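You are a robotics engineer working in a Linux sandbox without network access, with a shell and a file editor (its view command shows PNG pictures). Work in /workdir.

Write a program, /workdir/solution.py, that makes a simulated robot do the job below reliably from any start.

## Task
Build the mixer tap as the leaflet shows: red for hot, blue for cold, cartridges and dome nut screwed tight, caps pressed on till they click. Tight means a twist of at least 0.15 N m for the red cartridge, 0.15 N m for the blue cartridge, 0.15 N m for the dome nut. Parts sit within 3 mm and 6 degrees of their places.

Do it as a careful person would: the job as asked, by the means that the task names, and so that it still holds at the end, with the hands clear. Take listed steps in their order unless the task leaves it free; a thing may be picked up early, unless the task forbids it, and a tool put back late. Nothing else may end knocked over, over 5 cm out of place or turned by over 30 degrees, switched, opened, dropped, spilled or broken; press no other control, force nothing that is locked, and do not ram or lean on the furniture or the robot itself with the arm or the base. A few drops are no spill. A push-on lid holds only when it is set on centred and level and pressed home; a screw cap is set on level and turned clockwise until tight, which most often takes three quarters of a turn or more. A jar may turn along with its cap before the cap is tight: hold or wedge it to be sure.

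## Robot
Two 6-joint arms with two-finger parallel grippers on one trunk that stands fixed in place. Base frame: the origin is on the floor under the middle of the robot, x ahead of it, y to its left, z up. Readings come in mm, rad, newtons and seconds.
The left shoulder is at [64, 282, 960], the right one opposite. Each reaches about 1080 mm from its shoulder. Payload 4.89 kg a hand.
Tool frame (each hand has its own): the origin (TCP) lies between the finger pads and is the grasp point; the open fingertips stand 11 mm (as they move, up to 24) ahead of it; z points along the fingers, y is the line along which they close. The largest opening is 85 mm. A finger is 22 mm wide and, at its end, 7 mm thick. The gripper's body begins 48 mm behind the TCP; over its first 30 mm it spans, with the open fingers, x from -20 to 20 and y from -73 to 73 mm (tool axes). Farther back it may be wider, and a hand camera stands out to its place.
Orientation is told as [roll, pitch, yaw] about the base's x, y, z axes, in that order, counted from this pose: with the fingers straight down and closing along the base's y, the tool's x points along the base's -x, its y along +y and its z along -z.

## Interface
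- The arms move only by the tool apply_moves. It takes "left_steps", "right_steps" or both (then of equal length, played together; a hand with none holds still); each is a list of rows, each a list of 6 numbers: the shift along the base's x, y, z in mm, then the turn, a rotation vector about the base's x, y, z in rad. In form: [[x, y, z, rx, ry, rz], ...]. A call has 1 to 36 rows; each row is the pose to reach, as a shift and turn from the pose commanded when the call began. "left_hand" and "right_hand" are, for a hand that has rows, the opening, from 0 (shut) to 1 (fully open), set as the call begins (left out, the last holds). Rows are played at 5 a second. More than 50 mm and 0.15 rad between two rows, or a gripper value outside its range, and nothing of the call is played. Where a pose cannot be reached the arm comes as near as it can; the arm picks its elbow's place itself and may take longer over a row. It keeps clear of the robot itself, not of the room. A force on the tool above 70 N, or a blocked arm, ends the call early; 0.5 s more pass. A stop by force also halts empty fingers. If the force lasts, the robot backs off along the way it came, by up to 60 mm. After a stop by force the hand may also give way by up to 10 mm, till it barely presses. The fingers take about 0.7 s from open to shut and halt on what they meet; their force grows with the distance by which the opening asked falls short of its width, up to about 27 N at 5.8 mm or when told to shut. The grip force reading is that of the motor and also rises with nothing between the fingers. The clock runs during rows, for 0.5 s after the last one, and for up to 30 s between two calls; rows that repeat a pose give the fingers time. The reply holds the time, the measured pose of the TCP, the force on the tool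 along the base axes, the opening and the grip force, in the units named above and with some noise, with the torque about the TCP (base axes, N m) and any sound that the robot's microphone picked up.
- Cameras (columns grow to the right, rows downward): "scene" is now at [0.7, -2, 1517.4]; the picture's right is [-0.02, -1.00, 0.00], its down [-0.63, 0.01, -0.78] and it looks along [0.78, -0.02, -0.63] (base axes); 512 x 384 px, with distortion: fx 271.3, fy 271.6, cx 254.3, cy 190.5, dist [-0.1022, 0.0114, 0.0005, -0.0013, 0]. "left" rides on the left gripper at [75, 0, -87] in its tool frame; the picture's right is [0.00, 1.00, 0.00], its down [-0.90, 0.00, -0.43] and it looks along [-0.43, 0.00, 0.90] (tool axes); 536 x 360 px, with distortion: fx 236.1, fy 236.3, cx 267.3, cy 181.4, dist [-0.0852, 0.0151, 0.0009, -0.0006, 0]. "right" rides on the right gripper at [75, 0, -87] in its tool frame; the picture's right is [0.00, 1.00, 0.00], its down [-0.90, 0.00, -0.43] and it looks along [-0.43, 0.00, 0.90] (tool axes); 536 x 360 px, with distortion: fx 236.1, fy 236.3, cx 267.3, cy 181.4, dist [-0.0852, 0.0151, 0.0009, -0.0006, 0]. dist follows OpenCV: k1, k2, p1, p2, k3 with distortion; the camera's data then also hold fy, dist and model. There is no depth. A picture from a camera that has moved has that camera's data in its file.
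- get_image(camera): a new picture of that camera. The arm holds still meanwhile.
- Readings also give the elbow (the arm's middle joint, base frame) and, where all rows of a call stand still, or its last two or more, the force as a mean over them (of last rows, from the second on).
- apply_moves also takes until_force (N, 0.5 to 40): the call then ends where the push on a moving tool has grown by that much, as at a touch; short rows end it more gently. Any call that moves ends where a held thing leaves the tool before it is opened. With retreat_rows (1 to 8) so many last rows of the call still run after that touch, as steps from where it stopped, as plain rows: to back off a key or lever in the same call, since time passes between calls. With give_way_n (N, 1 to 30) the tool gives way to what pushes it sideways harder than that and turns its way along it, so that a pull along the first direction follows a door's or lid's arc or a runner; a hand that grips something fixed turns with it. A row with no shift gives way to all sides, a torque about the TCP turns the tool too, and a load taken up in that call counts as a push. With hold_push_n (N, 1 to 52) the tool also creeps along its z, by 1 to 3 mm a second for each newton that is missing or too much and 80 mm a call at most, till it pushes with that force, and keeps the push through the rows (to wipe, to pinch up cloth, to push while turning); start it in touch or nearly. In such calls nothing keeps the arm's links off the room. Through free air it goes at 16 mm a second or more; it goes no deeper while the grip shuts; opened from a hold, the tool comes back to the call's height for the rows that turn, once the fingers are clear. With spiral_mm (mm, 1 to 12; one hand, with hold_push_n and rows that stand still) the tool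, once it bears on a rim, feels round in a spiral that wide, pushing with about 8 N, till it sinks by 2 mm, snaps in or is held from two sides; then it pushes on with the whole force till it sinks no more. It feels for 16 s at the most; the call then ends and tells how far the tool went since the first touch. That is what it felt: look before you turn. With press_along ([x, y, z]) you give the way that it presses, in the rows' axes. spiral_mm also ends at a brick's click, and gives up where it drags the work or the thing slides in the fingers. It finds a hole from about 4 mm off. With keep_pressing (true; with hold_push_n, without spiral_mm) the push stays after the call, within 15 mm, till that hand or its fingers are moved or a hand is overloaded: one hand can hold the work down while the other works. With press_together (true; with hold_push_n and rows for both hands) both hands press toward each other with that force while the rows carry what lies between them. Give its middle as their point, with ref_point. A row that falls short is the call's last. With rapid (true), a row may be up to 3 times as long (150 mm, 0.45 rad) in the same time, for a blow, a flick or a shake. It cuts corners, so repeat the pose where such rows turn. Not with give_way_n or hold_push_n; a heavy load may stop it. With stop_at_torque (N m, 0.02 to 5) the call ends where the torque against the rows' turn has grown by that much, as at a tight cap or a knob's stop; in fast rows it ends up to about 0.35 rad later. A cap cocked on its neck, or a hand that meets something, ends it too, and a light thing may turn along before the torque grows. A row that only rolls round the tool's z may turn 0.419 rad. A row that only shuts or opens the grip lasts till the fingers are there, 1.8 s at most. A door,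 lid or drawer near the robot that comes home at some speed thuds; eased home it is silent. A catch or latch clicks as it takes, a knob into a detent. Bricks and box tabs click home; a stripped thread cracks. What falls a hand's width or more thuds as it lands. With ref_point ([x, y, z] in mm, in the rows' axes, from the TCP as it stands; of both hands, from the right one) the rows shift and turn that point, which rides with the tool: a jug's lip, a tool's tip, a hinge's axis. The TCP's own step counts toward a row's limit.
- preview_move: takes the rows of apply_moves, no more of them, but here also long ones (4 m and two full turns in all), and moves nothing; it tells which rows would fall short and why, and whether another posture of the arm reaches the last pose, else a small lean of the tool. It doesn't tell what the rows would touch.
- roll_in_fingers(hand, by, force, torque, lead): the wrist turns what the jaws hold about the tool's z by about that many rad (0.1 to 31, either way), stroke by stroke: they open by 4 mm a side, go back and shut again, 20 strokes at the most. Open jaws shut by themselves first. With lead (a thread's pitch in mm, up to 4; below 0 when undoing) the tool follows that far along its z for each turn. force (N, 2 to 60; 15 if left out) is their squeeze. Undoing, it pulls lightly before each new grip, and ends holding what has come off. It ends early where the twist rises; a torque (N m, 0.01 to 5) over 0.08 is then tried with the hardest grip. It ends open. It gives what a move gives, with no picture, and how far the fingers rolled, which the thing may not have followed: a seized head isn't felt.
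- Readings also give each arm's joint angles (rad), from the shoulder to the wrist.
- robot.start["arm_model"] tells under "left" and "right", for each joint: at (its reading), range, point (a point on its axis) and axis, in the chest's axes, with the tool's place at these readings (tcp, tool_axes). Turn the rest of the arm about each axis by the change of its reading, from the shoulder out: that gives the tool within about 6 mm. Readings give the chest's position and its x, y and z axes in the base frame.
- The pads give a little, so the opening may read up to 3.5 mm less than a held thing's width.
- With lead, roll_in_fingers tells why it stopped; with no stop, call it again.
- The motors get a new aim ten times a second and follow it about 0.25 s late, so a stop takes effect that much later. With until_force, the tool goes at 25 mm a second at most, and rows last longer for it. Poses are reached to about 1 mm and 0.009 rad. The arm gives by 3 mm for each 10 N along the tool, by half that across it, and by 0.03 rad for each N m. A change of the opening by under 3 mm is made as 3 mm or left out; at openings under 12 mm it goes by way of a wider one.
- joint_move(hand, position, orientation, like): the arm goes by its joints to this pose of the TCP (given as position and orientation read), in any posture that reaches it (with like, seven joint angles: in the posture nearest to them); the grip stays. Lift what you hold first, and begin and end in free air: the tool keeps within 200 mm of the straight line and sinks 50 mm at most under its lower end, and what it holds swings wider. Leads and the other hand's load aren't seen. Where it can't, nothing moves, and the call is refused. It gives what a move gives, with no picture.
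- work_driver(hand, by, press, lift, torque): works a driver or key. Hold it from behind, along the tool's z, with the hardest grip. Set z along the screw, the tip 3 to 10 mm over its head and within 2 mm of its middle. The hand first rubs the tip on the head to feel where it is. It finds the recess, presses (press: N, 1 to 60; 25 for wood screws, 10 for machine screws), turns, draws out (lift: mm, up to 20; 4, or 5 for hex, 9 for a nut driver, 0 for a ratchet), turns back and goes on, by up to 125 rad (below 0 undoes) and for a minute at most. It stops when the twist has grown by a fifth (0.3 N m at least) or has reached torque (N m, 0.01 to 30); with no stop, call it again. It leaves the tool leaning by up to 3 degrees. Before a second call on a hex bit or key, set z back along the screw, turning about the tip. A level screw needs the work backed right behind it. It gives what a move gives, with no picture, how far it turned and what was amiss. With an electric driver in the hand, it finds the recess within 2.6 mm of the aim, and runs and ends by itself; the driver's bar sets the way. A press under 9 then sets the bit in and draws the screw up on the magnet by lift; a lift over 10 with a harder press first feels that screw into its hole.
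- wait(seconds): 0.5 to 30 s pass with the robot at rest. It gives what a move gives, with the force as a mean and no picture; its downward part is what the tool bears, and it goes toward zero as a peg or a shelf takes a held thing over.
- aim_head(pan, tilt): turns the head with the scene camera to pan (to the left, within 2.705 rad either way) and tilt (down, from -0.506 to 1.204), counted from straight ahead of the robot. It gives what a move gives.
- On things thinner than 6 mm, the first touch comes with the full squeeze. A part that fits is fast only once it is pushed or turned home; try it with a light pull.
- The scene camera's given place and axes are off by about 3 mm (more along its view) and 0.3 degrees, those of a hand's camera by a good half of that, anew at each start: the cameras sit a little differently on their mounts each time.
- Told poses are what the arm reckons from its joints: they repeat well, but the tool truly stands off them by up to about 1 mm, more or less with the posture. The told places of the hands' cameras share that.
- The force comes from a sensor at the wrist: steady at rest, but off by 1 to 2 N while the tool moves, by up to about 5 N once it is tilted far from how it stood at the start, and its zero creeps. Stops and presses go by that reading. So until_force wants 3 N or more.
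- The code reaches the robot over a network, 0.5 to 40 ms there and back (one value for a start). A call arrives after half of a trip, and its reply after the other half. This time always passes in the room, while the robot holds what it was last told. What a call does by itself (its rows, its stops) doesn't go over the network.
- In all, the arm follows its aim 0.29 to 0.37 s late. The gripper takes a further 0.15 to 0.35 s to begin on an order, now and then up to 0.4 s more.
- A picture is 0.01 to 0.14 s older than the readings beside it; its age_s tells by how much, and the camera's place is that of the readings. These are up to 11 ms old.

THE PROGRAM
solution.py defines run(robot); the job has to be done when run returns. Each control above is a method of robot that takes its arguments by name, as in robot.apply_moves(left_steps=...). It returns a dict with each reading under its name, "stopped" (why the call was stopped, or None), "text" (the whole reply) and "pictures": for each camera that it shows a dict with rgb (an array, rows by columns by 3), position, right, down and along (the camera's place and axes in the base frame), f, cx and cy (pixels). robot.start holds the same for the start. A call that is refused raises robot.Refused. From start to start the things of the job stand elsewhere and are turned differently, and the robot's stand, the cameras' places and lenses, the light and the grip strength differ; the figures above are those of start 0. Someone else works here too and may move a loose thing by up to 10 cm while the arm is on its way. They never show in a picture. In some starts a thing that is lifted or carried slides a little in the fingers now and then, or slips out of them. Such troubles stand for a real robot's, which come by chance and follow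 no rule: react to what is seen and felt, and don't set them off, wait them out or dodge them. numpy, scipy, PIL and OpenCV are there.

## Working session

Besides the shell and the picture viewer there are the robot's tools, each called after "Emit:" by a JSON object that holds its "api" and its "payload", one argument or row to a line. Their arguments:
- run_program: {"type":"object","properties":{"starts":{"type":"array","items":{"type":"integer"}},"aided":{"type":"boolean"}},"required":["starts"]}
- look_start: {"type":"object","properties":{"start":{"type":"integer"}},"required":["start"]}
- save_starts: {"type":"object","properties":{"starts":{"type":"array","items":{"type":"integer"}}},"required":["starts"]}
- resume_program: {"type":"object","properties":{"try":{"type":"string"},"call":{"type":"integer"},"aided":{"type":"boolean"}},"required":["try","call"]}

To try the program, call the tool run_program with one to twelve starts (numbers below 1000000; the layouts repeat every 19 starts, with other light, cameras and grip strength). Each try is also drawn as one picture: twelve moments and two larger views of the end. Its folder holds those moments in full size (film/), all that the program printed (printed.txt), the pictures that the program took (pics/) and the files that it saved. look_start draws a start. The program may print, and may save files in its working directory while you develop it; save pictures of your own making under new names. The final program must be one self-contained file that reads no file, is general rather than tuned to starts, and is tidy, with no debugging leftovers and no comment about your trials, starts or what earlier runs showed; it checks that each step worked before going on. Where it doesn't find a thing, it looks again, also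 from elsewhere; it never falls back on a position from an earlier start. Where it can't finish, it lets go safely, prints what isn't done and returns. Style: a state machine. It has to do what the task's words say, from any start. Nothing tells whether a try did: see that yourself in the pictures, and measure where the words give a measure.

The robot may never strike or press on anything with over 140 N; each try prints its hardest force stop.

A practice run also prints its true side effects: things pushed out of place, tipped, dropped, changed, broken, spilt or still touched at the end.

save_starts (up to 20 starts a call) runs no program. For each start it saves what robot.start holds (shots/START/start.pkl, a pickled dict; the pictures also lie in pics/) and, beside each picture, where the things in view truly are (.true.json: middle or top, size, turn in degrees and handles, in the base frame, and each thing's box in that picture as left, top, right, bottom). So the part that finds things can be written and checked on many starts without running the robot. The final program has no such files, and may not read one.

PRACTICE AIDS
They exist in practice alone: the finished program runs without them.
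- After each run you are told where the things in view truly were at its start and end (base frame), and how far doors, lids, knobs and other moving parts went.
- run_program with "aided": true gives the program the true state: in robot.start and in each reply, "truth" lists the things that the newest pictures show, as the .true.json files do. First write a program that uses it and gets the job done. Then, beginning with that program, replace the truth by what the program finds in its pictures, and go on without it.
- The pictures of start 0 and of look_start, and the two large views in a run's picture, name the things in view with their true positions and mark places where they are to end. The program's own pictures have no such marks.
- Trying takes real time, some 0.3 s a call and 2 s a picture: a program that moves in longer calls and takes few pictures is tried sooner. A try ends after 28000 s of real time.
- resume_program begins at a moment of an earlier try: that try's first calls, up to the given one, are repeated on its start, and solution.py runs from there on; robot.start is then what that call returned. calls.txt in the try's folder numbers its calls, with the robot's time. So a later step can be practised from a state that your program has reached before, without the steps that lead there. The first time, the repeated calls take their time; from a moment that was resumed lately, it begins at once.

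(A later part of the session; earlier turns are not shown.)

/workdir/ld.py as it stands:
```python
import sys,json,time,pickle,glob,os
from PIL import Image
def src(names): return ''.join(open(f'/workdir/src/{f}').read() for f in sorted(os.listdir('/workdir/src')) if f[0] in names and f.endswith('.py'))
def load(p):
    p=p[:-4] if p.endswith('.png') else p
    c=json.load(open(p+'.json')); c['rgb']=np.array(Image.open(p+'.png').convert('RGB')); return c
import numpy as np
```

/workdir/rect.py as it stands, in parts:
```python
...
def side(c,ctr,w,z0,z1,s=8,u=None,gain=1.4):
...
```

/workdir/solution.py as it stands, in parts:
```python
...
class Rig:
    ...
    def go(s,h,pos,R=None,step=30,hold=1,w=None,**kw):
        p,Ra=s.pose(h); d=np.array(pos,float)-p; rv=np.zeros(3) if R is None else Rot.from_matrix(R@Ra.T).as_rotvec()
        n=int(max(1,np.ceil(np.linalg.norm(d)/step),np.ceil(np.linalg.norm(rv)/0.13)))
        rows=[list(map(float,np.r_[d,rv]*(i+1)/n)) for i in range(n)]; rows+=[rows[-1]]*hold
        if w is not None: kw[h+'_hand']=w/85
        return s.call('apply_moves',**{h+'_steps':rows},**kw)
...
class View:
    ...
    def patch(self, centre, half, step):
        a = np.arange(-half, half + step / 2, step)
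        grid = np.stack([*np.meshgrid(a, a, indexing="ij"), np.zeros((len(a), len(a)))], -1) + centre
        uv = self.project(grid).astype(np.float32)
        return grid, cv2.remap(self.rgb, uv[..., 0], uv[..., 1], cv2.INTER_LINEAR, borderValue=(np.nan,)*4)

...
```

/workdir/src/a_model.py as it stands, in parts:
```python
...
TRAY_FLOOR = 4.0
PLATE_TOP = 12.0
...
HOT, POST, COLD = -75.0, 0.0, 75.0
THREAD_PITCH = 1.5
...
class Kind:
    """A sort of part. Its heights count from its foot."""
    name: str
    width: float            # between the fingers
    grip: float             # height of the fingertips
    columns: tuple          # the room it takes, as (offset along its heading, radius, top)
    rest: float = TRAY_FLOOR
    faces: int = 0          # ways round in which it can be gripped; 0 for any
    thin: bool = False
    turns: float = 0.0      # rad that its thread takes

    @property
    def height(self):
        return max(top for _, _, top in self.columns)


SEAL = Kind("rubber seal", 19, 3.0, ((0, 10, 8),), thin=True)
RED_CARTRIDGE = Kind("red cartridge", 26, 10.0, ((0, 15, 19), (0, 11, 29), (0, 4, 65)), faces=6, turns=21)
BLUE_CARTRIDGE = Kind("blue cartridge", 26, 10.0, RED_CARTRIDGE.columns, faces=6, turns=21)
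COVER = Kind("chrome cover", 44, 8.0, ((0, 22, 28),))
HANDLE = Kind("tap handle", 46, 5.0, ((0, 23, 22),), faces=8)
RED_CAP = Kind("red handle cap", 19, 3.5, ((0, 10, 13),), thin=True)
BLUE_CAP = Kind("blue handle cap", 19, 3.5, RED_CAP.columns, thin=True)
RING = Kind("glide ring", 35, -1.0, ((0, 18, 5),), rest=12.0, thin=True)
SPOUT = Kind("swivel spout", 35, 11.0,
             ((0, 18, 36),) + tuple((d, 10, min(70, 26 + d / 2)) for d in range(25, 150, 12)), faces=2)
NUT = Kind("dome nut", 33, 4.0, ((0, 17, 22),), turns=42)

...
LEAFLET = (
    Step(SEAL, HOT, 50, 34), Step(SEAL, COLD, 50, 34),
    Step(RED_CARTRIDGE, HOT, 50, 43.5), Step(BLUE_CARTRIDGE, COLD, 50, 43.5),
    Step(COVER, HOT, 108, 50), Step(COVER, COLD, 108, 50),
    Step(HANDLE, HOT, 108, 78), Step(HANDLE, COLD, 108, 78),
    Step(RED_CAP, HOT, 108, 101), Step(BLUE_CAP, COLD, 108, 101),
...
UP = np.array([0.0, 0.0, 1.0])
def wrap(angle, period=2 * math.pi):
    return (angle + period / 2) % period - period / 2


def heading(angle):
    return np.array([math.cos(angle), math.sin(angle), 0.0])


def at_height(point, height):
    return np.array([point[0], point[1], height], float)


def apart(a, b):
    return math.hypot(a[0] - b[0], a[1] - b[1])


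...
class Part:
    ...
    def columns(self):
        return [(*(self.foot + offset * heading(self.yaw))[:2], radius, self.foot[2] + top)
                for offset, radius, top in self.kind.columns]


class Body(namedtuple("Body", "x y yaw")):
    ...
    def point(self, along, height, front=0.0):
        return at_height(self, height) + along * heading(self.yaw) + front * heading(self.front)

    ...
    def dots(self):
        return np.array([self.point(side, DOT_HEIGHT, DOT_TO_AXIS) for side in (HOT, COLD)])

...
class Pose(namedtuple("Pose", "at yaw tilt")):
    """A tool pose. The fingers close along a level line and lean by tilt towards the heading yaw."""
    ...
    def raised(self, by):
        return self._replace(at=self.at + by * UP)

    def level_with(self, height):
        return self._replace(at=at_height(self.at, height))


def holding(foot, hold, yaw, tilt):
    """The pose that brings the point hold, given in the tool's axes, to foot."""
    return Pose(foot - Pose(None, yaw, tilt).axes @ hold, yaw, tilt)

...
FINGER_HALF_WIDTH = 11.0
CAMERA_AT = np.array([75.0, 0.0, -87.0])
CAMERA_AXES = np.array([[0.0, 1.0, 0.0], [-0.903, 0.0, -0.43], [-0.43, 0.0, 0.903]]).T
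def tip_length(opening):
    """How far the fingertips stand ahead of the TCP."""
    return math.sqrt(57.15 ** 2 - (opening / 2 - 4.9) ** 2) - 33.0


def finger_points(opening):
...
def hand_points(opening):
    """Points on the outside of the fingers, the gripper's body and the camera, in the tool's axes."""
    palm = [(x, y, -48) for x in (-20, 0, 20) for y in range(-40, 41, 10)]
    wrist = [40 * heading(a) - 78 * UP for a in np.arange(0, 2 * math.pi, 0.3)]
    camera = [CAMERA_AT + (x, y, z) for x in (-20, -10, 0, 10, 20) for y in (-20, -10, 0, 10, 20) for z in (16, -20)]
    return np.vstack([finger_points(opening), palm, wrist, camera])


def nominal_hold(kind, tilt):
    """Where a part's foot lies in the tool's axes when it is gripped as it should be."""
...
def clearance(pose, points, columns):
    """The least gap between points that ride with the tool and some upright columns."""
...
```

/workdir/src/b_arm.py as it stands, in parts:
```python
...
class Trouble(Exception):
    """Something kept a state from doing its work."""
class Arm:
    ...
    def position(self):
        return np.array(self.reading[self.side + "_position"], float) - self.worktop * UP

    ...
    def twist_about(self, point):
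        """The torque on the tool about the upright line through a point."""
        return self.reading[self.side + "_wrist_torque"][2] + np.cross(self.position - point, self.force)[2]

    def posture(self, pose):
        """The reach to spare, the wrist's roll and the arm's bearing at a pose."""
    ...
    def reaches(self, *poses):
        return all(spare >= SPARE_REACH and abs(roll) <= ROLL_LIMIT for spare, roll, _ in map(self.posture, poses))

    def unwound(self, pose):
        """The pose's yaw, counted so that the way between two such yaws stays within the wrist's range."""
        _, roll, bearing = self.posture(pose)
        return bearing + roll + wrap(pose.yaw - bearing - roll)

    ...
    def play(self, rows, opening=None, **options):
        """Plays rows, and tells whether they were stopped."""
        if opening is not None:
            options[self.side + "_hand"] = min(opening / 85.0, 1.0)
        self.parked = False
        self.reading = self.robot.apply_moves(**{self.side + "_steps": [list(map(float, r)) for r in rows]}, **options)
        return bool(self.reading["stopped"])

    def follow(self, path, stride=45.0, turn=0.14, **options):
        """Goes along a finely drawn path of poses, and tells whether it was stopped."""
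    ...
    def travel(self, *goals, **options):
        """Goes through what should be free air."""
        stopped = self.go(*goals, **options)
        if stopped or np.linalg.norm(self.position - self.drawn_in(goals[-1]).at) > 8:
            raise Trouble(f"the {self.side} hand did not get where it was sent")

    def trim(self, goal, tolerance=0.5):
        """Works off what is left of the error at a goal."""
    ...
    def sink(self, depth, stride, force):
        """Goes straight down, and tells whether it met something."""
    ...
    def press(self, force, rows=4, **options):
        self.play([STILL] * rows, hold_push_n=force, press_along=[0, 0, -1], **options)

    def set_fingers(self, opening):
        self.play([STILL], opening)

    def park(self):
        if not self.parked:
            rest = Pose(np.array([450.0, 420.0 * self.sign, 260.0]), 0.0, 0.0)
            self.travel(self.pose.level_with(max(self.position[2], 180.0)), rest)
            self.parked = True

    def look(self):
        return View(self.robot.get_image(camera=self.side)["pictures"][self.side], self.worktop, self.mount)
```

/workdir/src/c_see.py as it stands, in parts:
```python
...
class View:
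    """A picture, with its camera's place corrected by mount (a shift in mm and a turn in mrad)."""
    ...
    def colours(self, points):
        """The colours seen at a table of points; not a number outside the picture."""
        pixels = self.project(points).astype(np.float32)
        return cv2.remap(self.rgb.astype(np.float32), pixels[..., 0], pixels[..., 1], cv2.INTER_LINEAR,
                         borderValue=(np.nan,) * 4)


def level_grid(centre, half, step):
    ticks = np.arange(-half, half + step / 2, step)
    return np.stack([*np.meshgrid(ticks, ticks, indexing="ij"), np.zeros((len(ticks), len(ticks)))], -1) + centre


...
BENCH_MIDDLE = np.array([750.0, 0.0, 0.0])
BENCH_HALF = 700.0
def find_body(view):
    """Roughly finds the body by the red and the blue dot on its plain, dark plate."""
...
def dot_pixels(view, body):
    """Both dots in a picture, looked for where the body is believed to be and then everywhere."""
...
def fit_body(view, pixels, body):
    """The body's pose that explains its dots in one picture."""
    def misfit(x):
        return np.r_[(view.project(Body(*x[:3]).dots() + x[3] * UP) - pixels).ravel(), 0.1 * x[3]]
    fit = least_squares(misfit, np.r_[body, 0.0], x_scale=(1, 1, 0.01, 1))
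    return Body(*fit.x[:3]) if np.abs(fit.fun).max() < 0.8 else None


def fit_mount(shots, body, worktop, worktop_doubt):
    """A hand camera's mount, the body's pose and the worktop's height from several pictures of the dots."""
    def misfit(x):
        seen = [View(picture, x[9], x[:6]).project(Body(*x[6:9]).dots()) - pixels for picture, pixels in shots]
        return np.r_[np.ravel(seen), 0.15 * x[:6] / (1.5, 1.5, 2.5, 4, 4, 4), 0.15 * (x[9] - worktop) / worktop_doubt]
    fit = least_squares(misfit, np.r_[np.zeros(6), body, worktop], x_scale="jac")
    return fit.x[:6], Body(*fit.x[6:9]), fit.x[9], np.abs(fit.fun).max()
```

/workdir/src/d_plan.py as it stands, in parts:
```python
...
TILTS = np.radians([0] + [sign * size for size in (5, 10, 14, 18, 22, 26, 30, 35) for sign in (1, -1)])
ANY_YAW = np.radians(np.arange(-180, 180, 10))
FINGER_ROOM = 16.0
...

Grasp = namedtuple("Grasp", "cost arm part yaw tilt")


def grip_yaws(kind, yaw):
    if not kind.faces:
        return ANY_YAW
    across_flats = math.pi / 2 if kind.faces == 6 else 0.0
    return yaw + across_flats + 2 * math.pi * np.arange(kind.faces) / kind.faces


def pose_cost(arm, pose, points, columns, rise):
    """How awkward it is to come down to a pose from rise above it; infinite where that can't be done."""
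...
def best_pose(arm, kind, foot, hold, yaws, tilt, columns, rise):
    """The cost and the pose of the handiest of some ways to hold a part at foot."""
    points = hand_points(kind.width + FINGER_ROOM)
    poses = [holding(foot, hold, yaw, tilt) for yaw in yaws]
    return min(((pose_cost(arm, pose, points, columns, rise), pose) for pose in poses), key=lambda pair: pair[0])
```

```bash
cd /workdir/src; python - <<'E'
s=open('a_model.py').read()
s=s.replace('''    turns: float = 0.0      # rad that its thread takes
''','''    turns: float = 0.0      # rad that its thread takes
    short: float = 0.0      # how far above its seat the hand stops, to let go, screw or press
''')
s=s.replace('thin=True)\nRED_CARTRIDGE','thin=True, short=13.0)\nRED_CARTRIDGE')
s=s.replace('faces=6, turns=21)','faces=6, turns=21, short=5.0)')
s=s.replace('((0, 10, 13),), thin=True)','((0, 10, 13),), thin=True, short=1.5)').replace('RED_CAP.columns, thin=True)','RED_CAP.columns, thin=True, short=1.5)')
s=s.replace('rest=12.0, thin=True)','rest=12.0, thin=True, short=3.0)').replace('turns=42)','turns=42, short=10.0)')
open('a_model.py','w').write(s)
s=open('d_plan.py').read()
s=s.replace('''Grasp = namedtuple("Grasp", "cost arm part yaw tilt")
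''','''Grasp = namedtuple("Grasp", "cost arm part pose")
Strokes = namedtuple("Strokes", "cost arm tilt first last")
''')
s+='''

def placing_yaws(kind, body, turned):
    """The tool's yaws at which a part, held turned by so much from the tool, sits the right way round."""
    if kind is SPOUT:
        return [body.front - turned]
    return grip_yaws(kind, body.yaw - turned) if kind is HANDLE else ANY_YAW


def plan_grasp(arms, part, body, target, columns, clear):
    """The best way to take a part so that the same grip can bring it to target."""
    kind, best = part.kind, Grasp(math.inf, None, part, None)
    around = [column for column in columns if apart(column, target) > 5]
    yaws = grip_yaws(kind, part.yaw)
    for tilt in TILTS:
        hold = nominal_hold(kind, tilt)
        for arm in arms:
            for choice in (yaws[:, None] if kind is SPOUT else [yaws]):
                cost = 30 * abs(tilt)
                if cost < best.cost:
                    taking, pose = best_pose(arm, kind, part.foot, hold, choice, tilt, columns, 85 - part.foot[2])
                    placing, _ = best_pose(arm, kind, target, hold, placing_yaws(kind, body, part.yaw - pose.yaw),
                                           tilt, around, clear - target[2])
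                    if cost + taking + placing < best.cost:
                        best = Grasp(cost + taking + placing, arm, part, pose)
    return best


def stroke_end(arm, kind, foot, hold, yaw, tilt, columns, way):
    """How far round, one way or the other, the hand can swing about a part from a yaw."""
    points = hand_points(kind.width + FINGER_ROOM)
    while True:
        pose = holding(foot, hold, yaw + 0.05 * way, tilt)
        if pose_cost(arm, pose, points, columns, 10.0) == math.inf:
            return yaw
        yaw = pose.yaw


def plan_strokes(arms, holder, kind, foot, columns):
    """The arm, tilt and range of yaws with which a part is screwed home in few strokes."""
    best = Strokes(math.inf, None, 0.0, 0.0, 0.0)
    for tilt in TILTS[TILTS >= 0]:
        hold = nominal_hold(kind, tilt)
        for arm in arms:
            cost, pose = best_pose(arm, kind, foot, hold, ANY_YAW, tilt, columns, 25.0)
            if cost < math.inf:
                first, last = (stroke_end(arm, kind, foot, hold, arm.unwound(pose), tilt, columns, way) for way in (1, -1))
                if first - last > math.pi / 3:
                    cost = kind.turns / (first - last - 0.5) + 40 * tilt + 4 * (arm is not holder)
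                    best = min(best, Strokes(cost, arm, tilt, first, last), key=lambda strokes: strokes.cost)
    return best


def sees_dots(pose, body, riding, columns):
    """Whether neither the hand, its load nor the tap would hide the plate's dots from the hand's camera."""
    rims = np.array([dot + 15 * heading(a) for dot in body.dots() for a in np.arange(0, 6.2, 0.5)])
    eye = pose.at + pose.axes @ CAMERA_AT
    rays = (rims - eye) @ pose.axes @ CAMERA_AXES
    slopes = rays[:, :2] / rays[:, 2:]
    if np.abs(slopes[:, 0]).max() > 0.95 or slopes[:, 1].min() < -0.68 or slopes[:, 1].max() > 0.3:
        return False
    near = (riding - CAMERA_AT) @ CAMERA_AXES
    near = near[near[:, 2] > 20]
    if np.linalg.norm(slopes[:, None] - near[:, :2] / near[:, 2:], axis=-1).min() < 0.08:
        return False
    line = (rims + np.linspace(0, 0.6, 25)[:, None, None] * (eye - rims)).reshape(-1, 3)
    return clearance(pose, (line - pose.at) @ pose.axes, columns) > 0


def dot_lookouts(arm, near, body, riding, columns, swings=(0.0, 0.4, -0.4, 0.8, -0.8, 1.3, -1.3)):
    """Poses from which the hand's camera sees both dots, those most like near first."""
    ticks = np.arange(-160, 161, 20)
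    shifts = sorted(((dx, dy, swing) for dx in ticks for dy in ticks for swing in swings),
                    key=lambda shift: math.hypot(*shift[:2]) + 120 * abs(shift[2]))
    for dx, dy, swing in shifts:
        pose = Pose(near.at + (dx, dy, 0), near.yaw + swing, near.tilt)
        if arm.reaches(pose) and sees_dots(pose, body, riding, columns):
            yield pose


def overhead(arm, point, height):
    """A pose from which the hand's camera has a clear look down on a point."""
    yaw = arm.posture(Pose(at_height(point, height), 0.0, 0.0))[2] + 0.16 * -arm.sign
    return Pose(at_height(point, height) + 30 * heading(yaw), yaw, 0.0)
'''
s=s.replace('0.16 * -arm.sign','-0.16 * arm.sign').replace('+ -0.16','- 0.16')
open('d_plan.py','w').write(s)
s=open('a_model.py').read()
s=s.replace('''        return [(*(self.foot + offset''','''        return [(*(self.foot + offset''')
open('a_model.py','w').write(s)
s=open('c_see.py').read()
s+='''

def find_trays(view):
    """The middles of the green and blue-green trays."""
    grid = level_grid(at_height(BENCH_MIDDLE, TRAY_FLOOR), BENCH_HALF, 5.0)
    rgb = np.nan_to_num(view.colours(grid))
    green = (rgb[..., 1] - rgb[..., 0]) / (rgb.sum(-1) + 20) > 0.08
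    labels, count = ndimage.label(ndimage.binary_opening(ndimage.binary_fill_holes(green), iterations=2))
    patches = [grid[labels == label + 1] for label in range(count)]
    return [(patch.min(0) + patch.max(0)) / 2 for patch in patches if len(patch) > 500]
'''
open('c_see.py','w').write(s)
E
cat > f_job.py <<'E'

# ---------------------------------------------------------------- the job


class State(Enum):
    SURVEY = auto()
    CHOOSE = auto()
    SEARCH = auto()
    PICK = auto()
    CARRY = auto()
    INSERT = auto()
    CLICK = auto()
    START_THREAD = auto()
    SCREW = auto()
    RELEASE = auto()
    CHECK = auto()
    FINISH = auto()
    GIVE_UP = auto()
    END = auto()


class Job:
    def __init__(self, robot):
        self.robot = robot
        self.arms = [Arm(robot, "left"), Arm(robot, "right")]
        self.arm = self.arms[0]
        self.body = None
        self.loose = []
        self.stands = []
        self.done = 0
        self.grasp = None
        self.hold = None
        self.turned = 0.0
        self.placing = None
        self.screwed = 0.0
        self.tries = 0

    def run(self):
        state = State.SURVEY
        while state is not State.END:
            try:
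                state = getattr(self, state.name.lower())()
            except (Trouble, self.robot.Refused) as trouble:
                print(f"{state.name}: {trouble}")
                state = State.END if state is State.GIVE_UP else State.GIVE_UP

    # -- what is where

    @property
    def step(self):
        return LEAFLET[self.done]

    @property
    def kind(self):
        return self.step.kind

    @property
    def target(self):
        """Where the hand takes the present part's foot."""
        return self.body.point(self.step.place, self.step.seat + self.kind.short)

    @property
    def foot(self):
        """Where the held part's foot is."""
        return self.arm.position + self.arm.axes @ self.hold

    def seated(self, step):
        return Part(step.kind, self.body.point(step.place, step.seat), self.body.front)

    def columns(self, without=None):
        parts = [self.seated(step) for step in LEAFLET[:self.done]] + [p for p in self.loose if p is not without]
        return self.body.columns() + self.stands + [column for part in parts for column in part.columns()]

    def around_target(self):
        return [column for column in self.columns() if apart(column, self.target) > 5]

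    @property
    def clear(self):
        """The height above which nothing stands."""
        return max(column[3] for column in self.columns()) + 12

    def aloft(self, pose):
        return pose.level_with(self.clear + 36)

    def riding(self):
        """Points of the hand and of what it holds, in the tool's axes."""
        points = [finger_points(self.arm.opening)]
        if self.hold is not None:
            axes = Pose(None, 0.0, self.grasp.pose.tilt).axes
            points += [self.hold + (offset * heading(self.turned) + radius * heading(a) + height * UP) @ axes
                       for offset, radius, top in self.kind.columns for a in np.arange(0, 6.2, 0.4)
                       for height in np.linspace(top - 20 if offset else 0, top, 4)]
        return np.vstack(points)

    # -- helpers

    def use(self, arm):
        for other in self.arms:
            if other is not arm:
                other.park()
        self.arm = arm

    def fly(self, goal, **options):
        """Rises clear of everything and goes to a pose up there."""
        start = self.arm.pose
        rise = [self.aloft(start)] if start.at[2] < self.clear + 33 else []
        self.arm.travel(*rise, goal, **options)

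    def measure_body(self, near):
        """Measures the body with the working hand, from as near to a pose as it can; gives the picture."""
        tried = []
        for pose in dot_lookouts(self.arm, self.aloft(near), self.body, self.riding(), self.columns()):
            if all(apart(pose.at, other.at) + 100 * abs(pose.yaw - other.yaw) > 60 for other in tried):
                tried.append(pose)
                self.fly(pose)
                view = self.arm.look()
                pixels = dot_pixels(view, self.body)
                body = None if pixels is None else fit_body(view, pixels, self.body)
                if body is not None:
                    self.body = body
                    return view
                if len(tried) == 5:
                    break
        raise Trouble("the body's dots can't be seen")

    def calibrate(self, arm):
        """Finds how the hand's camera sits, and how high the worktop is for this arm."""
        self.use(arm)
        middle = at_height(self.body.dots().mean(0), 165)
        bearing = arm.posture(Pose(middle, 0.0, 0.0))[2]
        shots = []
        for roll in (-2.5, -1.25, 0.0, 1.25, 2.5):
            near = Pose(middle + 40 * heading(bearing + roll), bearing + roll, 0.0)
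            pose = next(dot_lookouts(arm, near, self.body, finger_points(0), self.columns(), (0, 0.4, -0.4)), None)
            if pose is not None:
                self.fly(pose, opening=0)
                view = arm.look()
                pixels = dot_pixels(view, self.body)
                if pixels is not None:
                    shots.append((view.picture, pixels))
        if len(shots) < 3:
            raise Trouble("too few pictures of the body's dots")
        arm.mount, self.body, arm.worktop, misfit = fit_mount(shots, self.body, arm.worktop, 30.0)
        self.touch_plate()
        arm.mount, self.body, arm.worktop, misfit = fit_mount(shots, self.body, arm.worktop, 0.1)
        return misfit

    def touch_plate(self):
        arm, spot = self.arm, self.body.point(POST, PLATE_TOP, 80)
        for tilt in TILTS:
            corner = np.array([math.copysign(FINGER_HALF_WIDTH, tilt) * (tilt != 0), 0.0, tip_length(0)])
            cost, pose = best_pose(arm, SEAL, spot, corner, ANY_YAW, tilt, self.columns(), 100.0)
            if cost < math.inf:
                self.fly(self.aloft(pose))
                arm.travel(pose.raised(12))
                if arm.sink(22, 1.0, 4):
                    arm.press(4)
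                    arm.worktop += (arm.position + arm.axes @ corner)[2] - PLATE_TOP
                    return
        raise Trouble("the plate was not felt")

    def scan(self, point):
        """Looks down on a spot and notes the loose parts there."""
        self.use(min(self.arms, key=lambda arm: -arm.sign * point[1]))
        self.fly(overhead(self.arm, point, 200), opening=0)
        self.note(find_parts(self.arm.look()))

    def note(self, parts):
        for part in parts:
            if all(apart(part.foot, other.foot) > 15 for other in self.loose):
                self.loose.append(part)

    def holds(self):
        return self.kind.width - 8 < self.arm.opening < self.kind.width + 5

    def lost(self):
        print(f"The {self.kind.name} is not in the fingers.")
        self.hold = None
        return State.SEARCH

    # -- states

    def survey(self):
        scene = View(self.robot.start["pictures"]["scene"], USUAL_WORKTOP)
        self.body = find_body(scene)
        for arm in self.arms:
            self.calibrate(arm)
        for tray in reversed(find_trays(scene)):
            self.scan(tray)
        return State.CHOOSE

    def choose(self):
        self.tries += 1
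        if self.tries > 8:
            raise Trouble(f"the {self.kind.name} would not go on")
        grasps = [plan_grasp(self.arms, part, self.body, self.target, self.columns(part), self.clear)
                  for part in self.loose if part.kind is self.kind]
        if not grasps:
            return State.SEARCH
        self.grasp = min(grasps, key=lambda grasp: grasp.cost)
        if self.grasp.arm is None:
            raise Trouble(f"no hand can take the {self.kind.name}")
        self.use(self.grasp.arm)
        return State.PICK

    def search(self):
        self.scan(self.arm.position)
        return State.CHOOSE

    def pick(self):
        arm, kind, part = self.arm, self.kind, self.grasp.part
        yaw, tilt = self.grasp.pose.yaw, self.grasp.pose.tilt
        hold = nominal_hold(kind, tilt)
        drop = kind.columns[0][2] + 12 - kind.grip if kind is SPOUT else kind.height + 12 - kind.grip
        self.fly(self.aloft(self.grasp.pose), opening=kind.width + FINGER_ROOM)
        for reach in (25, 8):
            seen = refind(arm.look(), part, reach)
            if seen is None:
                self.loose.remove(part)
                return State.SEARCH
            moved = apart(seen.foot, part.foot)
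            yaw += wrap(seen.yaw - part.yaw, 2 * math.pi / kind.faces) if kind.faces else 0.0
            part.foot, part.yaw = seen.foot, seen.yaw
            if moved > 8:
                return State.CHOOSE
            pose = holding(part.foot, hold, yaw, tilt)
            if reach > 8:
                arm.travel(pose.raised(drop))
        arm.trim(pose.raised(drop), 0.7)
        if arm.sink(arm.position[2] - pose.at[2], 5.0, 6):
            print(f"The fingers met something at the {kind.name}.")
            return State.CHOOSE
        arm.trim(pose, 1.0)
        arm.set_fingers(0)
        if not self.holds():
            arm.set_fingers(kind.width + FINGER_ROOM)
            return State.CHOOSE
        self.hold = (part.foot - arm.position) @ arm.axes * (1, 0, 1)
        self.turned = part.yaw - arm.pose.yaw
        self.loose.remove(part)
        if kind is SPOUT:
            self.stands = [(x, y, radius, 42) for x, y, radius, _ in part.columns()]
        self.first_look = arm.look()
        arm.go(pose.raised(40 if kind is SPOUT else 12), stride=6)
        return State.CARRY

    def place_pose(self):
        tilt = self.grasp.pose.tilt
        cost, pose = best_pose(self.arm, self.kind, self.target, self.hold, placing_yaws(self.kind, self.body, self.turned),
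                               tilt, self.around_target(), self.step.mouth + 8 - self.target[2])
        if cost == math.inf:
            raise Trouble(f"the hand can't bring the {self.kind.name} to its place")
        return pose

    def carry(self):
        self.measure_body(self.place_pose())
        if not self.holds():
            return self.lost()
        self.placing = self.place_pose()
        return State.INSERT

    def insert(self):
        arm, step, target = self.arm, self.step, self.target
        hover = self.placing.raised(step.mouth + 7 - target[2])
        self.fly(self.aloft(hover))
        arm.travel(hover, stride=20)
        if not self.holds():
            return self.lost()
        arm.look()
        arm.trim(hover)
        arm.sink(min(16, self.foot[2] - target[2] + 1), 1.5, 4)
        if self.foot[2] < step.mouth - 6 and self.foot[2] > target[2] + 1:
            arm.sink(self.foot[2] - target[2], 3.0, 5)
        if self.foot[2] > target[2] + 1.5:
            arm.press(10, spiral_mm=4)
            arm.play([[0, 0, 3, 0, 0, 0]])
        if self.foot[2] > target[2] + 4:
            self.tries += 1
            if self.tries > 4:
                raise Trouble(f"the {self.kind.name} would not go on")
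            return State.CARRY
        if self.kind.turns:
            return State.START_THREAD
        return State.CLICK if self.kind in (RED_CAP, BLUE_CAP) else State.RELEASE

    def click(self):
        for force in (24, 30):
            self.arm.press(force, rows=6)
            clicked = "snap" in self.arm.reading["text"]
            self.arm.play([[0, 0, 0.25 * force, 0, 0, 0]])
            if clicked:
                return State.RELEASE
        raise Trouble("no click")

    def thread_foot(self, axis, screwed):
        return at_height(axis, self.step.seat + max(self.kind.short - screwed * THREAD_PITCH / (2 * math.pi), 0.0))

    def swing(self, axis, hold, last, tilt, sinking, **options):
        """Swings the hand about a part's axis to the yaw last; gives whether it was stopped and how far it went."""
        arm = self.arm
        first = arm.unwound(arm.pose)
        path = [holding(axis + sinking * (yaw - first) * UP, hold, yaw, tilt)
                for yaw in np.linspace(first, last, int(abs(last - first) / 0.005) + 2)[1:]]
        stopped = arm.follow(path, **options)
        return stopped, first - arm.unwound(arm.pose)

    def start_thread(self):
        arm, tilt, foot = self.arm, self.grasp.pose.tilt, self.foot
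        last = stroke_end(arm, self.kind, foot, self.hold, arm.unwound(arm.pose), tilt, self.around_target(), -1)
        _, self.screwed = self.swing(foot, self.hold, last, tilt, THREAD_PITCH / (2 * math.pi), turn=0.1, stop_at_torque=0.15)
        before = arm.position[2]
        pulled = arm.play([[0, 0, k, 0, 0, 0] for k in (0.5, 1, 1.5, 2, 2.5, 3)], until_force=3.5)
        print("pull", pulled, arm.position[2] - before)
        if not pulled:
            arm.sink(5, 1, 3.5)
        arm.set_fingers(self.kind.width + FINGER_ROOM)
        self.hold = None
        return State.SCREW

    def screw(self):
        kind = self.kind
        flats = self.arm.pose.yaw
        strokes = plan_strokes(self.arms, self.arm, kind, self.target, self.around_target())
        if strokes.arm is None:
            raise Trouble(f"no hand can turn the {kind.name}")
        hold, tilt = nominal_hold(kind, strokes.tilt), strokes.tilt
        if strokes.arm is not self.arm or abs(tilt - self.arm.pose.tilt) > 0.02:
            self.use(strokes.arm)
            entry = holding(self.thread_foot(self.target, self.screwed), hold, (strokes.first + strokes.last) / 2, tilt)
            self.measure_body(entry)
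            entry = holding(self.thread_foot(self.target, self.screwed), hold, entry.yaw, tilt)
            self.fly(self.aloft(entry), opening=kind.width + FINGER_ROOM)
            self.arm.travel(entry, until_force=6)
        arm, snug = self.arm, False
        while self.screwed < 1.5 * kind.turns:
            foot = self.thread_foot(self.target, self.screwed)
            first = min(strokes.first, strokes.last + 3.0) if snug else strokes.first
            first -= (first - flats) % (math.pi / 3) if kind.faces else 0.0
            self.swing(foot, hold, first, tilt, 0.0)
            arm.trim(holding(foot, hold, first, tilt), 0.7)
            arm.set_fingers(0)
            last = max(strokes.last, first - 1.0) if snug else strokes.last
            stopped, turned = self.swing(foot, hold, last, tilt, THREAD_PITCH / (2 * math.pi),
                                         turn=0.03 if snug else 0.1, stop_at_torque=0.24 if snug else 0.13)
            self.screwed += turned
            flats, loaded = arm.pose.yaw, arm.twist_about(foot)
            arm.set_fingers(kind.width + FINGER_ROOM)
            twist = loaded - arm.twist_about(foot)
            print("stroke", round(self.screwed, 2), stopped, round(twist, 3))
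            if snug and stopped and twist > 0.19:
                return State.CHECK
            snug = stopped
        raise Trouble(f"the {kind.name} does not tighten")

    def release(self):
        self.arm.set_fingers(self.kind.width + 12)
        self.hold = None
        return State.CHECK

    def check(self):
        self.arm.travel(self.aloft(self.arm.pose), stride=20)
        self.arm.look()
        self.done += 1
        self.tries = 0
        return State.CHOOSE if self.done < len(LEAFLET) else State.FINISH

    def finish(self):
        for arm in self.arms:
            arm.park()
        print("The tap is built.")
        return State.END

    def give_up(self):
        print("Not done:", ", ".join(step.kind.name for step in LEAFLET[self.done:]))
        return State.END


def run(robot):
    Job(robot).run()
E
cat > z_dev.py <<'E'

# ================= dev
import json
KINDS = {k.name: k for k in (SEAL, RED_CARTRIDGE, BLUE_CARTRIDGE, COVER, HANDLE, RED_CAP, BLUE_CAP, RING, SPOUT, NUT)}
LOG = []; PICS = {}; CUR = {}
def truth_parts(truth):
    out = []
    for t in truth or []:
        if t['name'] in KINDS:
            k = KINDS[t['name']]; y = math.radians(t.get('yaw', 0)); p = at_height(t['centre'], t['foot_top_z'][0] - 860)
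            if k is SPOUT: y -= math.pi / 2; p -= 66 * heading(y); p[2] += 1
            if abs(p[2] - k.rest) < 2: p[2] = k.rest
            out.append(Part(k, p, y))
    return out
if TRUTH:
    def find_parts(view):
        return [p for p in truth_parts(CUR['truth']) if p.foot[2] < 25]
    def refind(view, part, reach):
        c = [p for p in truth_parts(CUR['truth']) if p.kind is part.kind and apart(p.foot, part.foot) < reach]
        return c[0] if c else None
class Spy:
    def __init__(s, robot):
        s.r = robot; s.start = robot.start; s.Refused = robot.Refused; s.n = CALL0; s.last = {}
    def get_image(s, camera):
        r = s.r.get_image(camera=camera); s.n += 1
        CUR['truth'] = r.get('truth'); job = CUR['job']; arm = job.arm
        PICS[s.n + 1] = dict(camera=camera, truth=r.get('truth'), mount=arm.mount.tolist(), worktop=arm.worktop, state=CUR.get('state'),
            done=job.done, at=arm.position.tolist(), axes=arm.axes.tolist(), w=arm.opening, hold=None if job.hold is None else list(job.hold), turned=job.turned,
            body=None if job.body is None else list(job.body), loose=[(p.kind.name, list(p.foot), p.yaw) for p in job.loose])
        msg = ''
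        if job.done < len(LEAFLET) and r.get('truth'):
            c = [t for t in r['truth'] if t['name'] == job.kind.name]
            if c:
                t = min(c, key=lambda t: apart(t['centre'], arm.position))
                rel = (np.array(t['centre']) - arm.position - arm.worktop * UP) @ arm.axes
                msg = f"{t['name']} {t['centre']} yaw {t.get('yaw')} tilt {t.get('tilt')} rel {rel.round(1)}"
        LOG.append(f"{s.n} pic {s.n + 1:03d}_{camera} {msg}")
        return r
    def __getattr__(s, name):
        def call(**kw):
            r = getattr(s.r, name)(**kw); s.n += 1
            h = 'left' if 'left_steps' in kw else 'right'
            rows = kw.get(h + '_steps', [[]])
            opts = {k: (round(v, 2) if isinstance(v, float) else v) for k, v in kw.items() if not k.endswith('_steps') and k != 'press_along'}
            extra = [l[:150] for l in r['text'].split('\n') if not l.startswith(('stopped', 'left_', 'right_', 't:', 'chest', 'head', 'left joints', 'right joints'))]
            LOG.append(f"{s.n} t{r['t']} {h[0]} {len(rows)}r {np.round(rows[-1], 2).tolist()} {opts or ''} > {r[h + '_position']} {r[h + '_orientation']} F{r[h + '_ft_force']} T{r[h + '_wrist_torque']} w{r[h + '_grip_width']} {(r['stopped'] or '')[:110]} {extra or ''}")
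            return r
        return call
_print = print
def print(*a):
    _print(*a); LOG.append('# ' + ' '.join(map(str, a)))
def _wrap_state(name):
    f = getattr(Job, name)
    def g(self):
        CUR['state'] = name
        LOG.append(f"== {name} {self.done} {self.kind.name if self.done < len(LEAFLET) else ''}")
        if name == 'choose': pickle.dump(dict(n=self.robot.n, body=tuple(self.body), done=self.done, stands=self.stands, loose=[(p.kind.name, p.foot, p.yaw) for p in self.loose], arms=[(a.mount, a.worktop) for a in self.arms]), open(f'state_{self.robot.n}.pkl', 'wb'))
        r = f(self)
        if name == 'survey': print('cal', [(a.mount.round(1).tolist(), round(a.worktop, 2)) for a in self.arms], np.round(self.body, 2), len(self.loose))
        if name == 'choose' and r is State.PICK: LOG.append(f"   {self.arm.side} yaw {self.grasp.pose.yaw:.2f} tilt {math.degrees(self.grasp.pose.tilt):.0f}")
        if name == 'insert' and self.hold is not None: print('insert', self.kind.name, self.arm.side[0], round(math.degrees(self.grasp.pose.tilt)), (self.foot - self.target).round(1), r.name)
        return r
    setattr(Job, name, g)
import pickle
for _s in State:
    if _s is not State.END: _wrap_state(_s.name.lower())
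def run(robot):
    job = CUR['job'] = Job(Spy(robot))
    try:
        job.run()
    finally:
        open('log.txt', 'w').write('\n'.join(LOG)); json.dump(PICS, open('pics.json', 'w'))
E
cat > /workdir/build.sh <<'E'
#!/bin/bash
# build.sh final | dev | truth
cd /workdir/src
if [ "$1" = final ]; then cat [a-y]_*.py > ../solution.py
else (cat [a-y]_*.py; echo "TRUTH = $([ "$1" = truth ] && echo True || echo False); CALL0 = ${2:-0}"; cat z_dev.py) > ../solution.py; fi
python -m py_compile ../solution.py
E
chmod +x /workdir/build.sh; /workdir/build.sh truth
cat > /tmp/t3.py <<'E'
import sys; sys.path.insert(0,'/workdir')
from ld import *
exec(src('abcd'))
for s in range(19):
    print(s,np.round(find_trays(View(load(f'/workdir/shots/{s}/pics/000_scene'),860))).tolist(),[t['centre'] for t in json.load(open(f'/workdir/shots/{s}/pics/000_scene.true.json'))['things'] if 'tray' in t['name']])
print(json.load(open(f'/workdir/shots/{s}/pics/000_scene.true.json'))['things'][:3])
E
python /tmp/t3.py
```

```text
0 [[805.0, -312.0, 4.0], [805.0, 200.0, 4.0]] []
1 [[748.0, 252.0, 4.0], [750.0, -275.0, 4.0]] []
2 [[682.0, -320.0, 4.0], [688.0, 210.0, 4.0]] [[682.0, 201.0, 866.0]]
3 [[745.0, -190.0, 4.0], [742.0, 335.0, 4.0]] [[735.0, -186.0, 881.0]]
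4 [[738.0, -398.0, 4.0], [750.0, 142.0, 4.0]] []
5 [[735.0, -340.0, 4.0], [745.0, 198.0, 4.0]] []
6 [[735.0, 245.0, 4.0], [745.0, -282.0, 4.0]] [[740.0, -281.0, 881.0]]
7 [[685.0, -428.0, 4.0], [688.0, 92.0, 4.0]] [[690.0, 90.0, 866.0]]
8 [[688.0, -258.0, 4.0], [685.0, 275.0, 4.0]] [[678.0, 272.0, 866.0]]
9 [[688.0, 285.0, 4.0], [698.0, -235.0, 4.0], [1360.0, -575.0, 4.0]] [[688.0, -234.0, 881.0]]
10 [[742.0, -282.0, 4.0], [745.0, 242.0, 4.0]] []
11 [[685.0, -315.0, 4.0], [698.0, 240.0, 4.0]] [[677.0, -313.0, 881.0]]
12 [[750.0, -330.0, 4.0], [750.0, 192.0, 4.0]] []
13 [[778.0, 228.0, 4.0], [792.0, -288.0, 4.0]] []
14 [[790.0, -222.0, 4.0], [792.0, 292.0, 4.0]] []
15 [[735.0, 228.0, 4.0], [740.0, -315.0, 4.0]] [[727.0, 232.0, 866.0]]
16 [[785.0, -360.0, 4.0], [785.0, 198.0, 4.0]] [[788.0, -362.0, 881.0]]
17 [[738.0, 155.0, 4.0], [745.0, -375.0, 4.0]] []
18 [[785.0, -280.0, 4.0], [790.0, 240.0, 4.0]] [[782.0, -279.0, 881.0]]
[{'name': 'mixer body', 'centre': [812.0, -16.0, 912.0], 'size': [210.0, 150.0, 105.0], 'yaw': -93.0, 'tilt': 0, 'foot_top_z': [860.0, 965.0], 'box': [224, 219, 277, 256]}, {'name': 'rubber seal', 'centre': [719.0, -192.0, 868.0], 'size': [19.0, 19.0, 8.0], 'yaw': 179.0, 'tilt': 0, 'foot_top_z': [864.0, 872.0]}, {'name': 'chrome cover', 'centre': [745.0, 320.0, 878.0], 'size': [44.0, 44.0, 28.0], 'yaw': 180.0, 'tilt': 0, 'foot_top_z': [864.0, 892.0], 'box': [160, 248, 173, 260]}]
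```

```bash
cd /workdir; sed -i 's/for patch in patches if len(patch) > 500\]/for patch in patches if len(patch) > 500 and patch[:, 0].min() < 900]/' src/c_see.py; ./build.sh truth
```

```text
(no output)
```

Emit:
{"api": "run_program", "payload": {
  "starts": [13,2],
  "aided": true
}}

```text
start 13: the program ran to its end; ended at 647 s after 359 calls; force stops 0; side effects: none; picture: runs/012_start13/film.png
truly, at the start (base frame, mm): mixer body middle [812.0, -28.0, 912.0], turned -93.0 degrees; rubber seal middle [725.0, -195.0, 868.0], turned 180.0 degrees; chrome cover middle [732.0, 306.0, 878.0], turned 180.0 degrees; tap handle middle [822.0, 306.0, 875.0], turned 180.0 degrees; glide ring middle [785.0, -200.0, 874.0], turned 180.0 degrees; rubber seal middle [725.0, -250.0, 868.0], turned 180.0 degrees; chrome cover middle [732.0, 146.0, 878.0], turned 180.0 degrees; tap handle middle [822.0, 146.0, 875.0], turned 180.0 degrees; glide ring middle [785.0, -270.0, 874.0], turned 180.0 degrees; swivel spout middle [845.0, -299.0, 899.0], turned 180.0 degrees; red cartridge middle [822.0, 226.0, 897.0], turned 180.0 degrees; red handle cap middle [725.0, -365.0, 870.0], turned 180.0 degrees; blue cartridge middle [732.0, 226.0, 897.0], turned 180.0 degrees; blue handle cap middle [725.0, -310.0, 870.0], turned 180.0 degrees; dome nut middle [785.0, -340.0, 875.0], turned 180.0 degrees; kitchen scale tare button middle [714.0, 425.0, 879.0], slid to -0.0 (shut 0.0, open 2.0)
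truly, at the end (base frame, mm): mixer body middle [811.0, -28.0, 912.0], turned -93.0 degrees; chrome cover middle [842.0, -105.0, 924.0], turned 130.0 degrees; tap handle middle [850.0, 45.0, 949.0], turned 176.0 degrees; glide ring middle [785.0, -200.0, 874.0], turned 180.0 degrees; chrome cover middle [849.0, 45.0, 924.0], turned 161.0 degrees; tap handle middle [843.0, -105.0, 949.0], turned 132.0 degrees; glide ring middle [785.0, -270.0, 874.0], turned 180.0 degrees; swivel spout middle [845.0, -299.0, 899.0], turned 180.0 degrees; red handle cap middle [850.0, 45.0, 967.0], turned -148.0 degrees; blue cartridge middle [842.0, -105.0, 936.0], turned 160.0 degrees; blue handle cap middle [725.0, -310.0, 870.0], turned 180.0 degrees; dome nut middle [785.0, -340.0, 875.0], turned 180.0 degrees; mixer tap leaflet middle [1005.0, -20.0, 993.0], turned -90.0 degrees; green tray middle [777.0, 226.0, 866.0], turned -90.0 degrees; lentil bowl middle [1000.0, 325.0, 880.0], turned 180.0 degrees; teal tray middle [790.0, -280.0, 881.0], turned -90.0 degrees
truly, parts that move: kitchen scale tare button slides from 0 (shut) to 2 (open) mm: -0 at the start, -0 to -0 on the way, -0 at the end; top drawer slides from 0 (shut) to 515 (open) mm: -0 at the start, -0 to -0 on the way, -0 at the end
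cal [([-0.3, 0.1, 1.7, -1.6, 0.9, -0.4], np.float64(859.86)), ([0.2, -2.0, 0.9, -0.3, -2.6, 3.1], np.float64(859.67))] [847.82 -30.49  -1.63] 14
insert rubber seal l 10 [0.6 2.4 1.8] RELEASE
insert rubber seal r 0 [ 0.  -0.4  0.7] RELEASE
insert red cartridge l 5 [ 1.  -0.1 -0.9] START_THREAD
pull True 0.0
stroke 7.04 False 3.063
stroke 12.28 False -0.668
stroke 17.51 False -2.055
stroke 18.55 True 0.578
stroke 18.6 True -0.475
stroke 18.68 True 0.388
insert blue cartridge r 14 [-0.7  0.2 -0.9] START_THREAD
pull True 0.0
stroke 7.1 False 1.433
stroke 12.33 False 3.709
stroke 17.56 False 1.922
stroke 18.58 True 0.415
stroke 18.67 True -0.255
stroke 18.7 True -0.606
stroke 18.72 True -0.175
stroke 18.74 True -0.263
stroke 18.76 True -0.471
stroke 18.78 True 0.03
stroke 18.8 True -0.361
stroke 18.82 True -0.332
stroke 18.83 True -0.143
stroke 18.84 True -0.143
stroke 18.86 True -0.241
stroke 18.87 True -0.128
stroke 18.87 True 0.012
stroke 18.87 True -0.028
stroke 18.87 True 0.074
stroke 18.88 True -0.049
stroke 18.88 True 0.022
stroke 18.88 True -0.01
stroke 18.88 True 0.023
stroke 18.89 True 0.215
insert chrome cover l 5 [0.2 0.6 0.2] RELEASE
insert chrome cover l 18 [ 0.9 -0.3 -0.2] RELEASE
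insert tap handle l 5 [ 0.6 -0.3  0.3] RELEASE
insert tap handle l 18 [ 2.1 -0.3  0.7] RELEASE
insert red handle cap r 10 [-1.1 -0.1  2.3] CLICK
CHECK: the right hand did not get where it was sent
Not done: red handle cap, blue handle cap, glide ring, swivel spout, glide ring, dome nut

start 2: the program ran to its end; ended at 822 s after 505 calls; force stops 0; side effects: mixer handle cold is still touched; mixer button cold is still touched; picture: runs/012_start2/film.png
truly, at the start (base frame, mm): mixer body middle [676.0, -74.0, 912.0], turned -175.0 degrees; rubber seal middle [616.0, -236.0, 868.0], turned 179.0 degrees; chrome cover middle [637.0, 281.0, 878.0], turned -180.0 degrees; tap handle middle [727.0, 282.0, 875.0], turned -180.0 degrees; glide ring middle [675.0, -243.0, 874.0], turned 179.0 degrees; rubber seal middle [614.0, -291.0, 868.0], turned 179.0 degrees; chrome cover middle [638.0, 121.0, 878.0], turned -180.0 degrees; tap handle middle [728.0, 122.0, 875.0], turned -180.0 degrees; glide ring middle [674.0, -313.0, 874.0], turned 179.0 degrees; swivel spout middle [733.0, -343.0, 899.0], turned 179.0 degrees; red cartridge middle [727.0, 202.0, 897.0], turned -180.0 degrees; red handle cap middle [611.0, -406.0, 870.0], turned 179.0 degrees; blue cartridge middle [637.0, 201.0, 897.0], turned -180.0 degrees; blue handle cap middle [613.0, -351.0, 870.0], turned 179.0 degrees; dome nut middle [672.0, -383.0, 875.0], turned 179.0 degrees; green tray middle [682.0, 201.0, 866.0], turned -90.0 degrees
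truly, at the end (base frame, mm): mixer body middle [676.0, -74.0, 912.0], turned -175.0 degrees; chrome cover middle [604.0, -115.0, 924.0], turned 150.0 degrees; tap handle middle [754.0, -103.0, 949.0], turned 140.0 degrees; glide ring middle [675.0, -243.0, 874.0], turned 179.0 degrees; chrome cover middle [753.0, -104.0, 924.0], turned 160.0 degrees; tap handle middle [604.0, -115.0, 949.0], turned 140.0 degrees; glide ring middle [674.0, -313.0, 874.0], turned 179.0 degrees; swivel spout middle [733.0, -343.0, 899.0], turned 179.0 degrees; blue cartridge middle [604.0, -116.0, 936.0], turned 171.0 degrees; blue handle cap middle [604.0, -116.0, 967.0], turned -145.0 degrees; dome nut middle [672.0, -383.0, 875.0], turned 179.0 degrees; teal tray middle [678.0, -323.0, 881.0], turned -91.0 degrees; mixer tap leaflet middle [905.0, -70.0, 993.0], turned -90.0 degrees; green tray middle [682.0, 201.0, 866.0], turned -90.0 degrees; kitchen scale middle [700.0, 430.0, 869.0], turned -90.0 degrees; teaspoon middle [895.0, -325.0, 867.0], turned 174.0 degrees
truly, parts that move: kitchen scale tare button slides from 0 (shut) to 2 (open) mm: -0 at the start, -0 to -0 on the way, -0 at the end; kettle switch turns from 0 (shut) to 14 (open) degrees: 0 at the start, 0 to 0 on the way, 0 at the end
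cal [([1.3, 0.8, 0.6, -1.9, 2.5, 2.1], np.float64(859.86)), ([1.3, -0.0, -2.2, -3.7, 2.2, -0.5], np.float64(859.76))] [ 678.73 -111.42   -3.06] 14
insert rubber seal r 0 [0.  0.5 0.8] RELEASE
insert rubber seal l 0 [0.5 0.4 1. ] RELEASE
insert red cartridge l 5 [-0.1 -0.6 -1. ] START_THREAD
pull True 0.0
stroke 8.14 False 1.457
stroke 13.38 False 5.3
stroke 18.58 True 0.338
stroke 18.72 True -0.194
stroke 18.74 True -0.327
stroke 18.76 True -0.345
stroke 18.77 True 0.549
insert blue cartridge r 0 [-0.4  0.2 -0.8] START_THREAD
pull True 0.0
stroke 8.23 False 0.892
stroke 13.47 False -0.798
stroke 18.55 True -0.391
stroke 18.73 True -0.081
stroke 18.75 True 0.169
stroke 18.76 True -0.16
stroke 18.78 True -0.122
stroke 18.8 True -0.661
stroke 18.83 True -0.33
stroke 18.85 True -0.041
stroke 18.85 True -0.091
stroke 18.86 True -0.051
stroke 18.86 True -0.271
stroke 18.86 True -0.03
stroke 18.87 True -0.091
stroke 18.87 True -0.051
stroke 18.87 True 0.01
stroke 18.88 True -0.04
stroke 18.88 True 0.181
stroke 18.88 True 0.04
stroke 18.88 True -0.101
stroke 18.88 True 0.09
stroke 18.88 True 0.06
stroke 18.89 True 0.05
stroke 18.89 True 0.03
stroke 18.89 True -0.02
stroke 18.9 True 0.07
stroke 18.9 True 0.01
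stroke 18.9 True -0.071
stroke 18.91 True 0.01
stroke 18.91 True -0.101
stroke 18.91 True -0.091
stroke 18.91 True -0.071
stroke 18.91 True -0.06
stroke 18.92 True -0.03
stroke 18.92 True -0.05
stroke 18.92 True 0.03
stroke 18.92 True 0.04
stroke 18.92 True -0.08
stroke 18.93 True -0.0
stroke 18.93 True -0.01
stroke 18.94 True -0.0
stroke 18.94 True 0.01
stroke 18.94 True -0.0
stroke 18.94 True -0.07
stroke 18.94 True -0.04
stroke 18.94 True 0.01
stroke 18.95 True -0.001
stroke 18.95 True -0.03
stroke 18.95 True -0.03
stroke 18.96 True 0.02
stroke 18.96 True 0.04
stroke 18.96 True -0.06
stroke 18.97 True 0.03
stroke 18.97 True 0.191
insert chrome cover r 0 [ 0.   0.3 -0.2] RELEASE
insert chrome cover l 0 [ 0.4 -0.1  0.1] RELEASE
insert tap handle l 0 [ 1.5 -1.5  2.6] RELEASE
insert tap handle l 0 [ 0.9 -0.7  2.5] RELEASE
insert red handle cap r 0 [0.5 1.5 0.3] CLICK
insert blue handle cap r 0 [ 0.5  1.4 -3.1] CLICK
CLICK: no click
Not done: blue handle cap, glide ring, swivel spout, glide ring, dome nut
```

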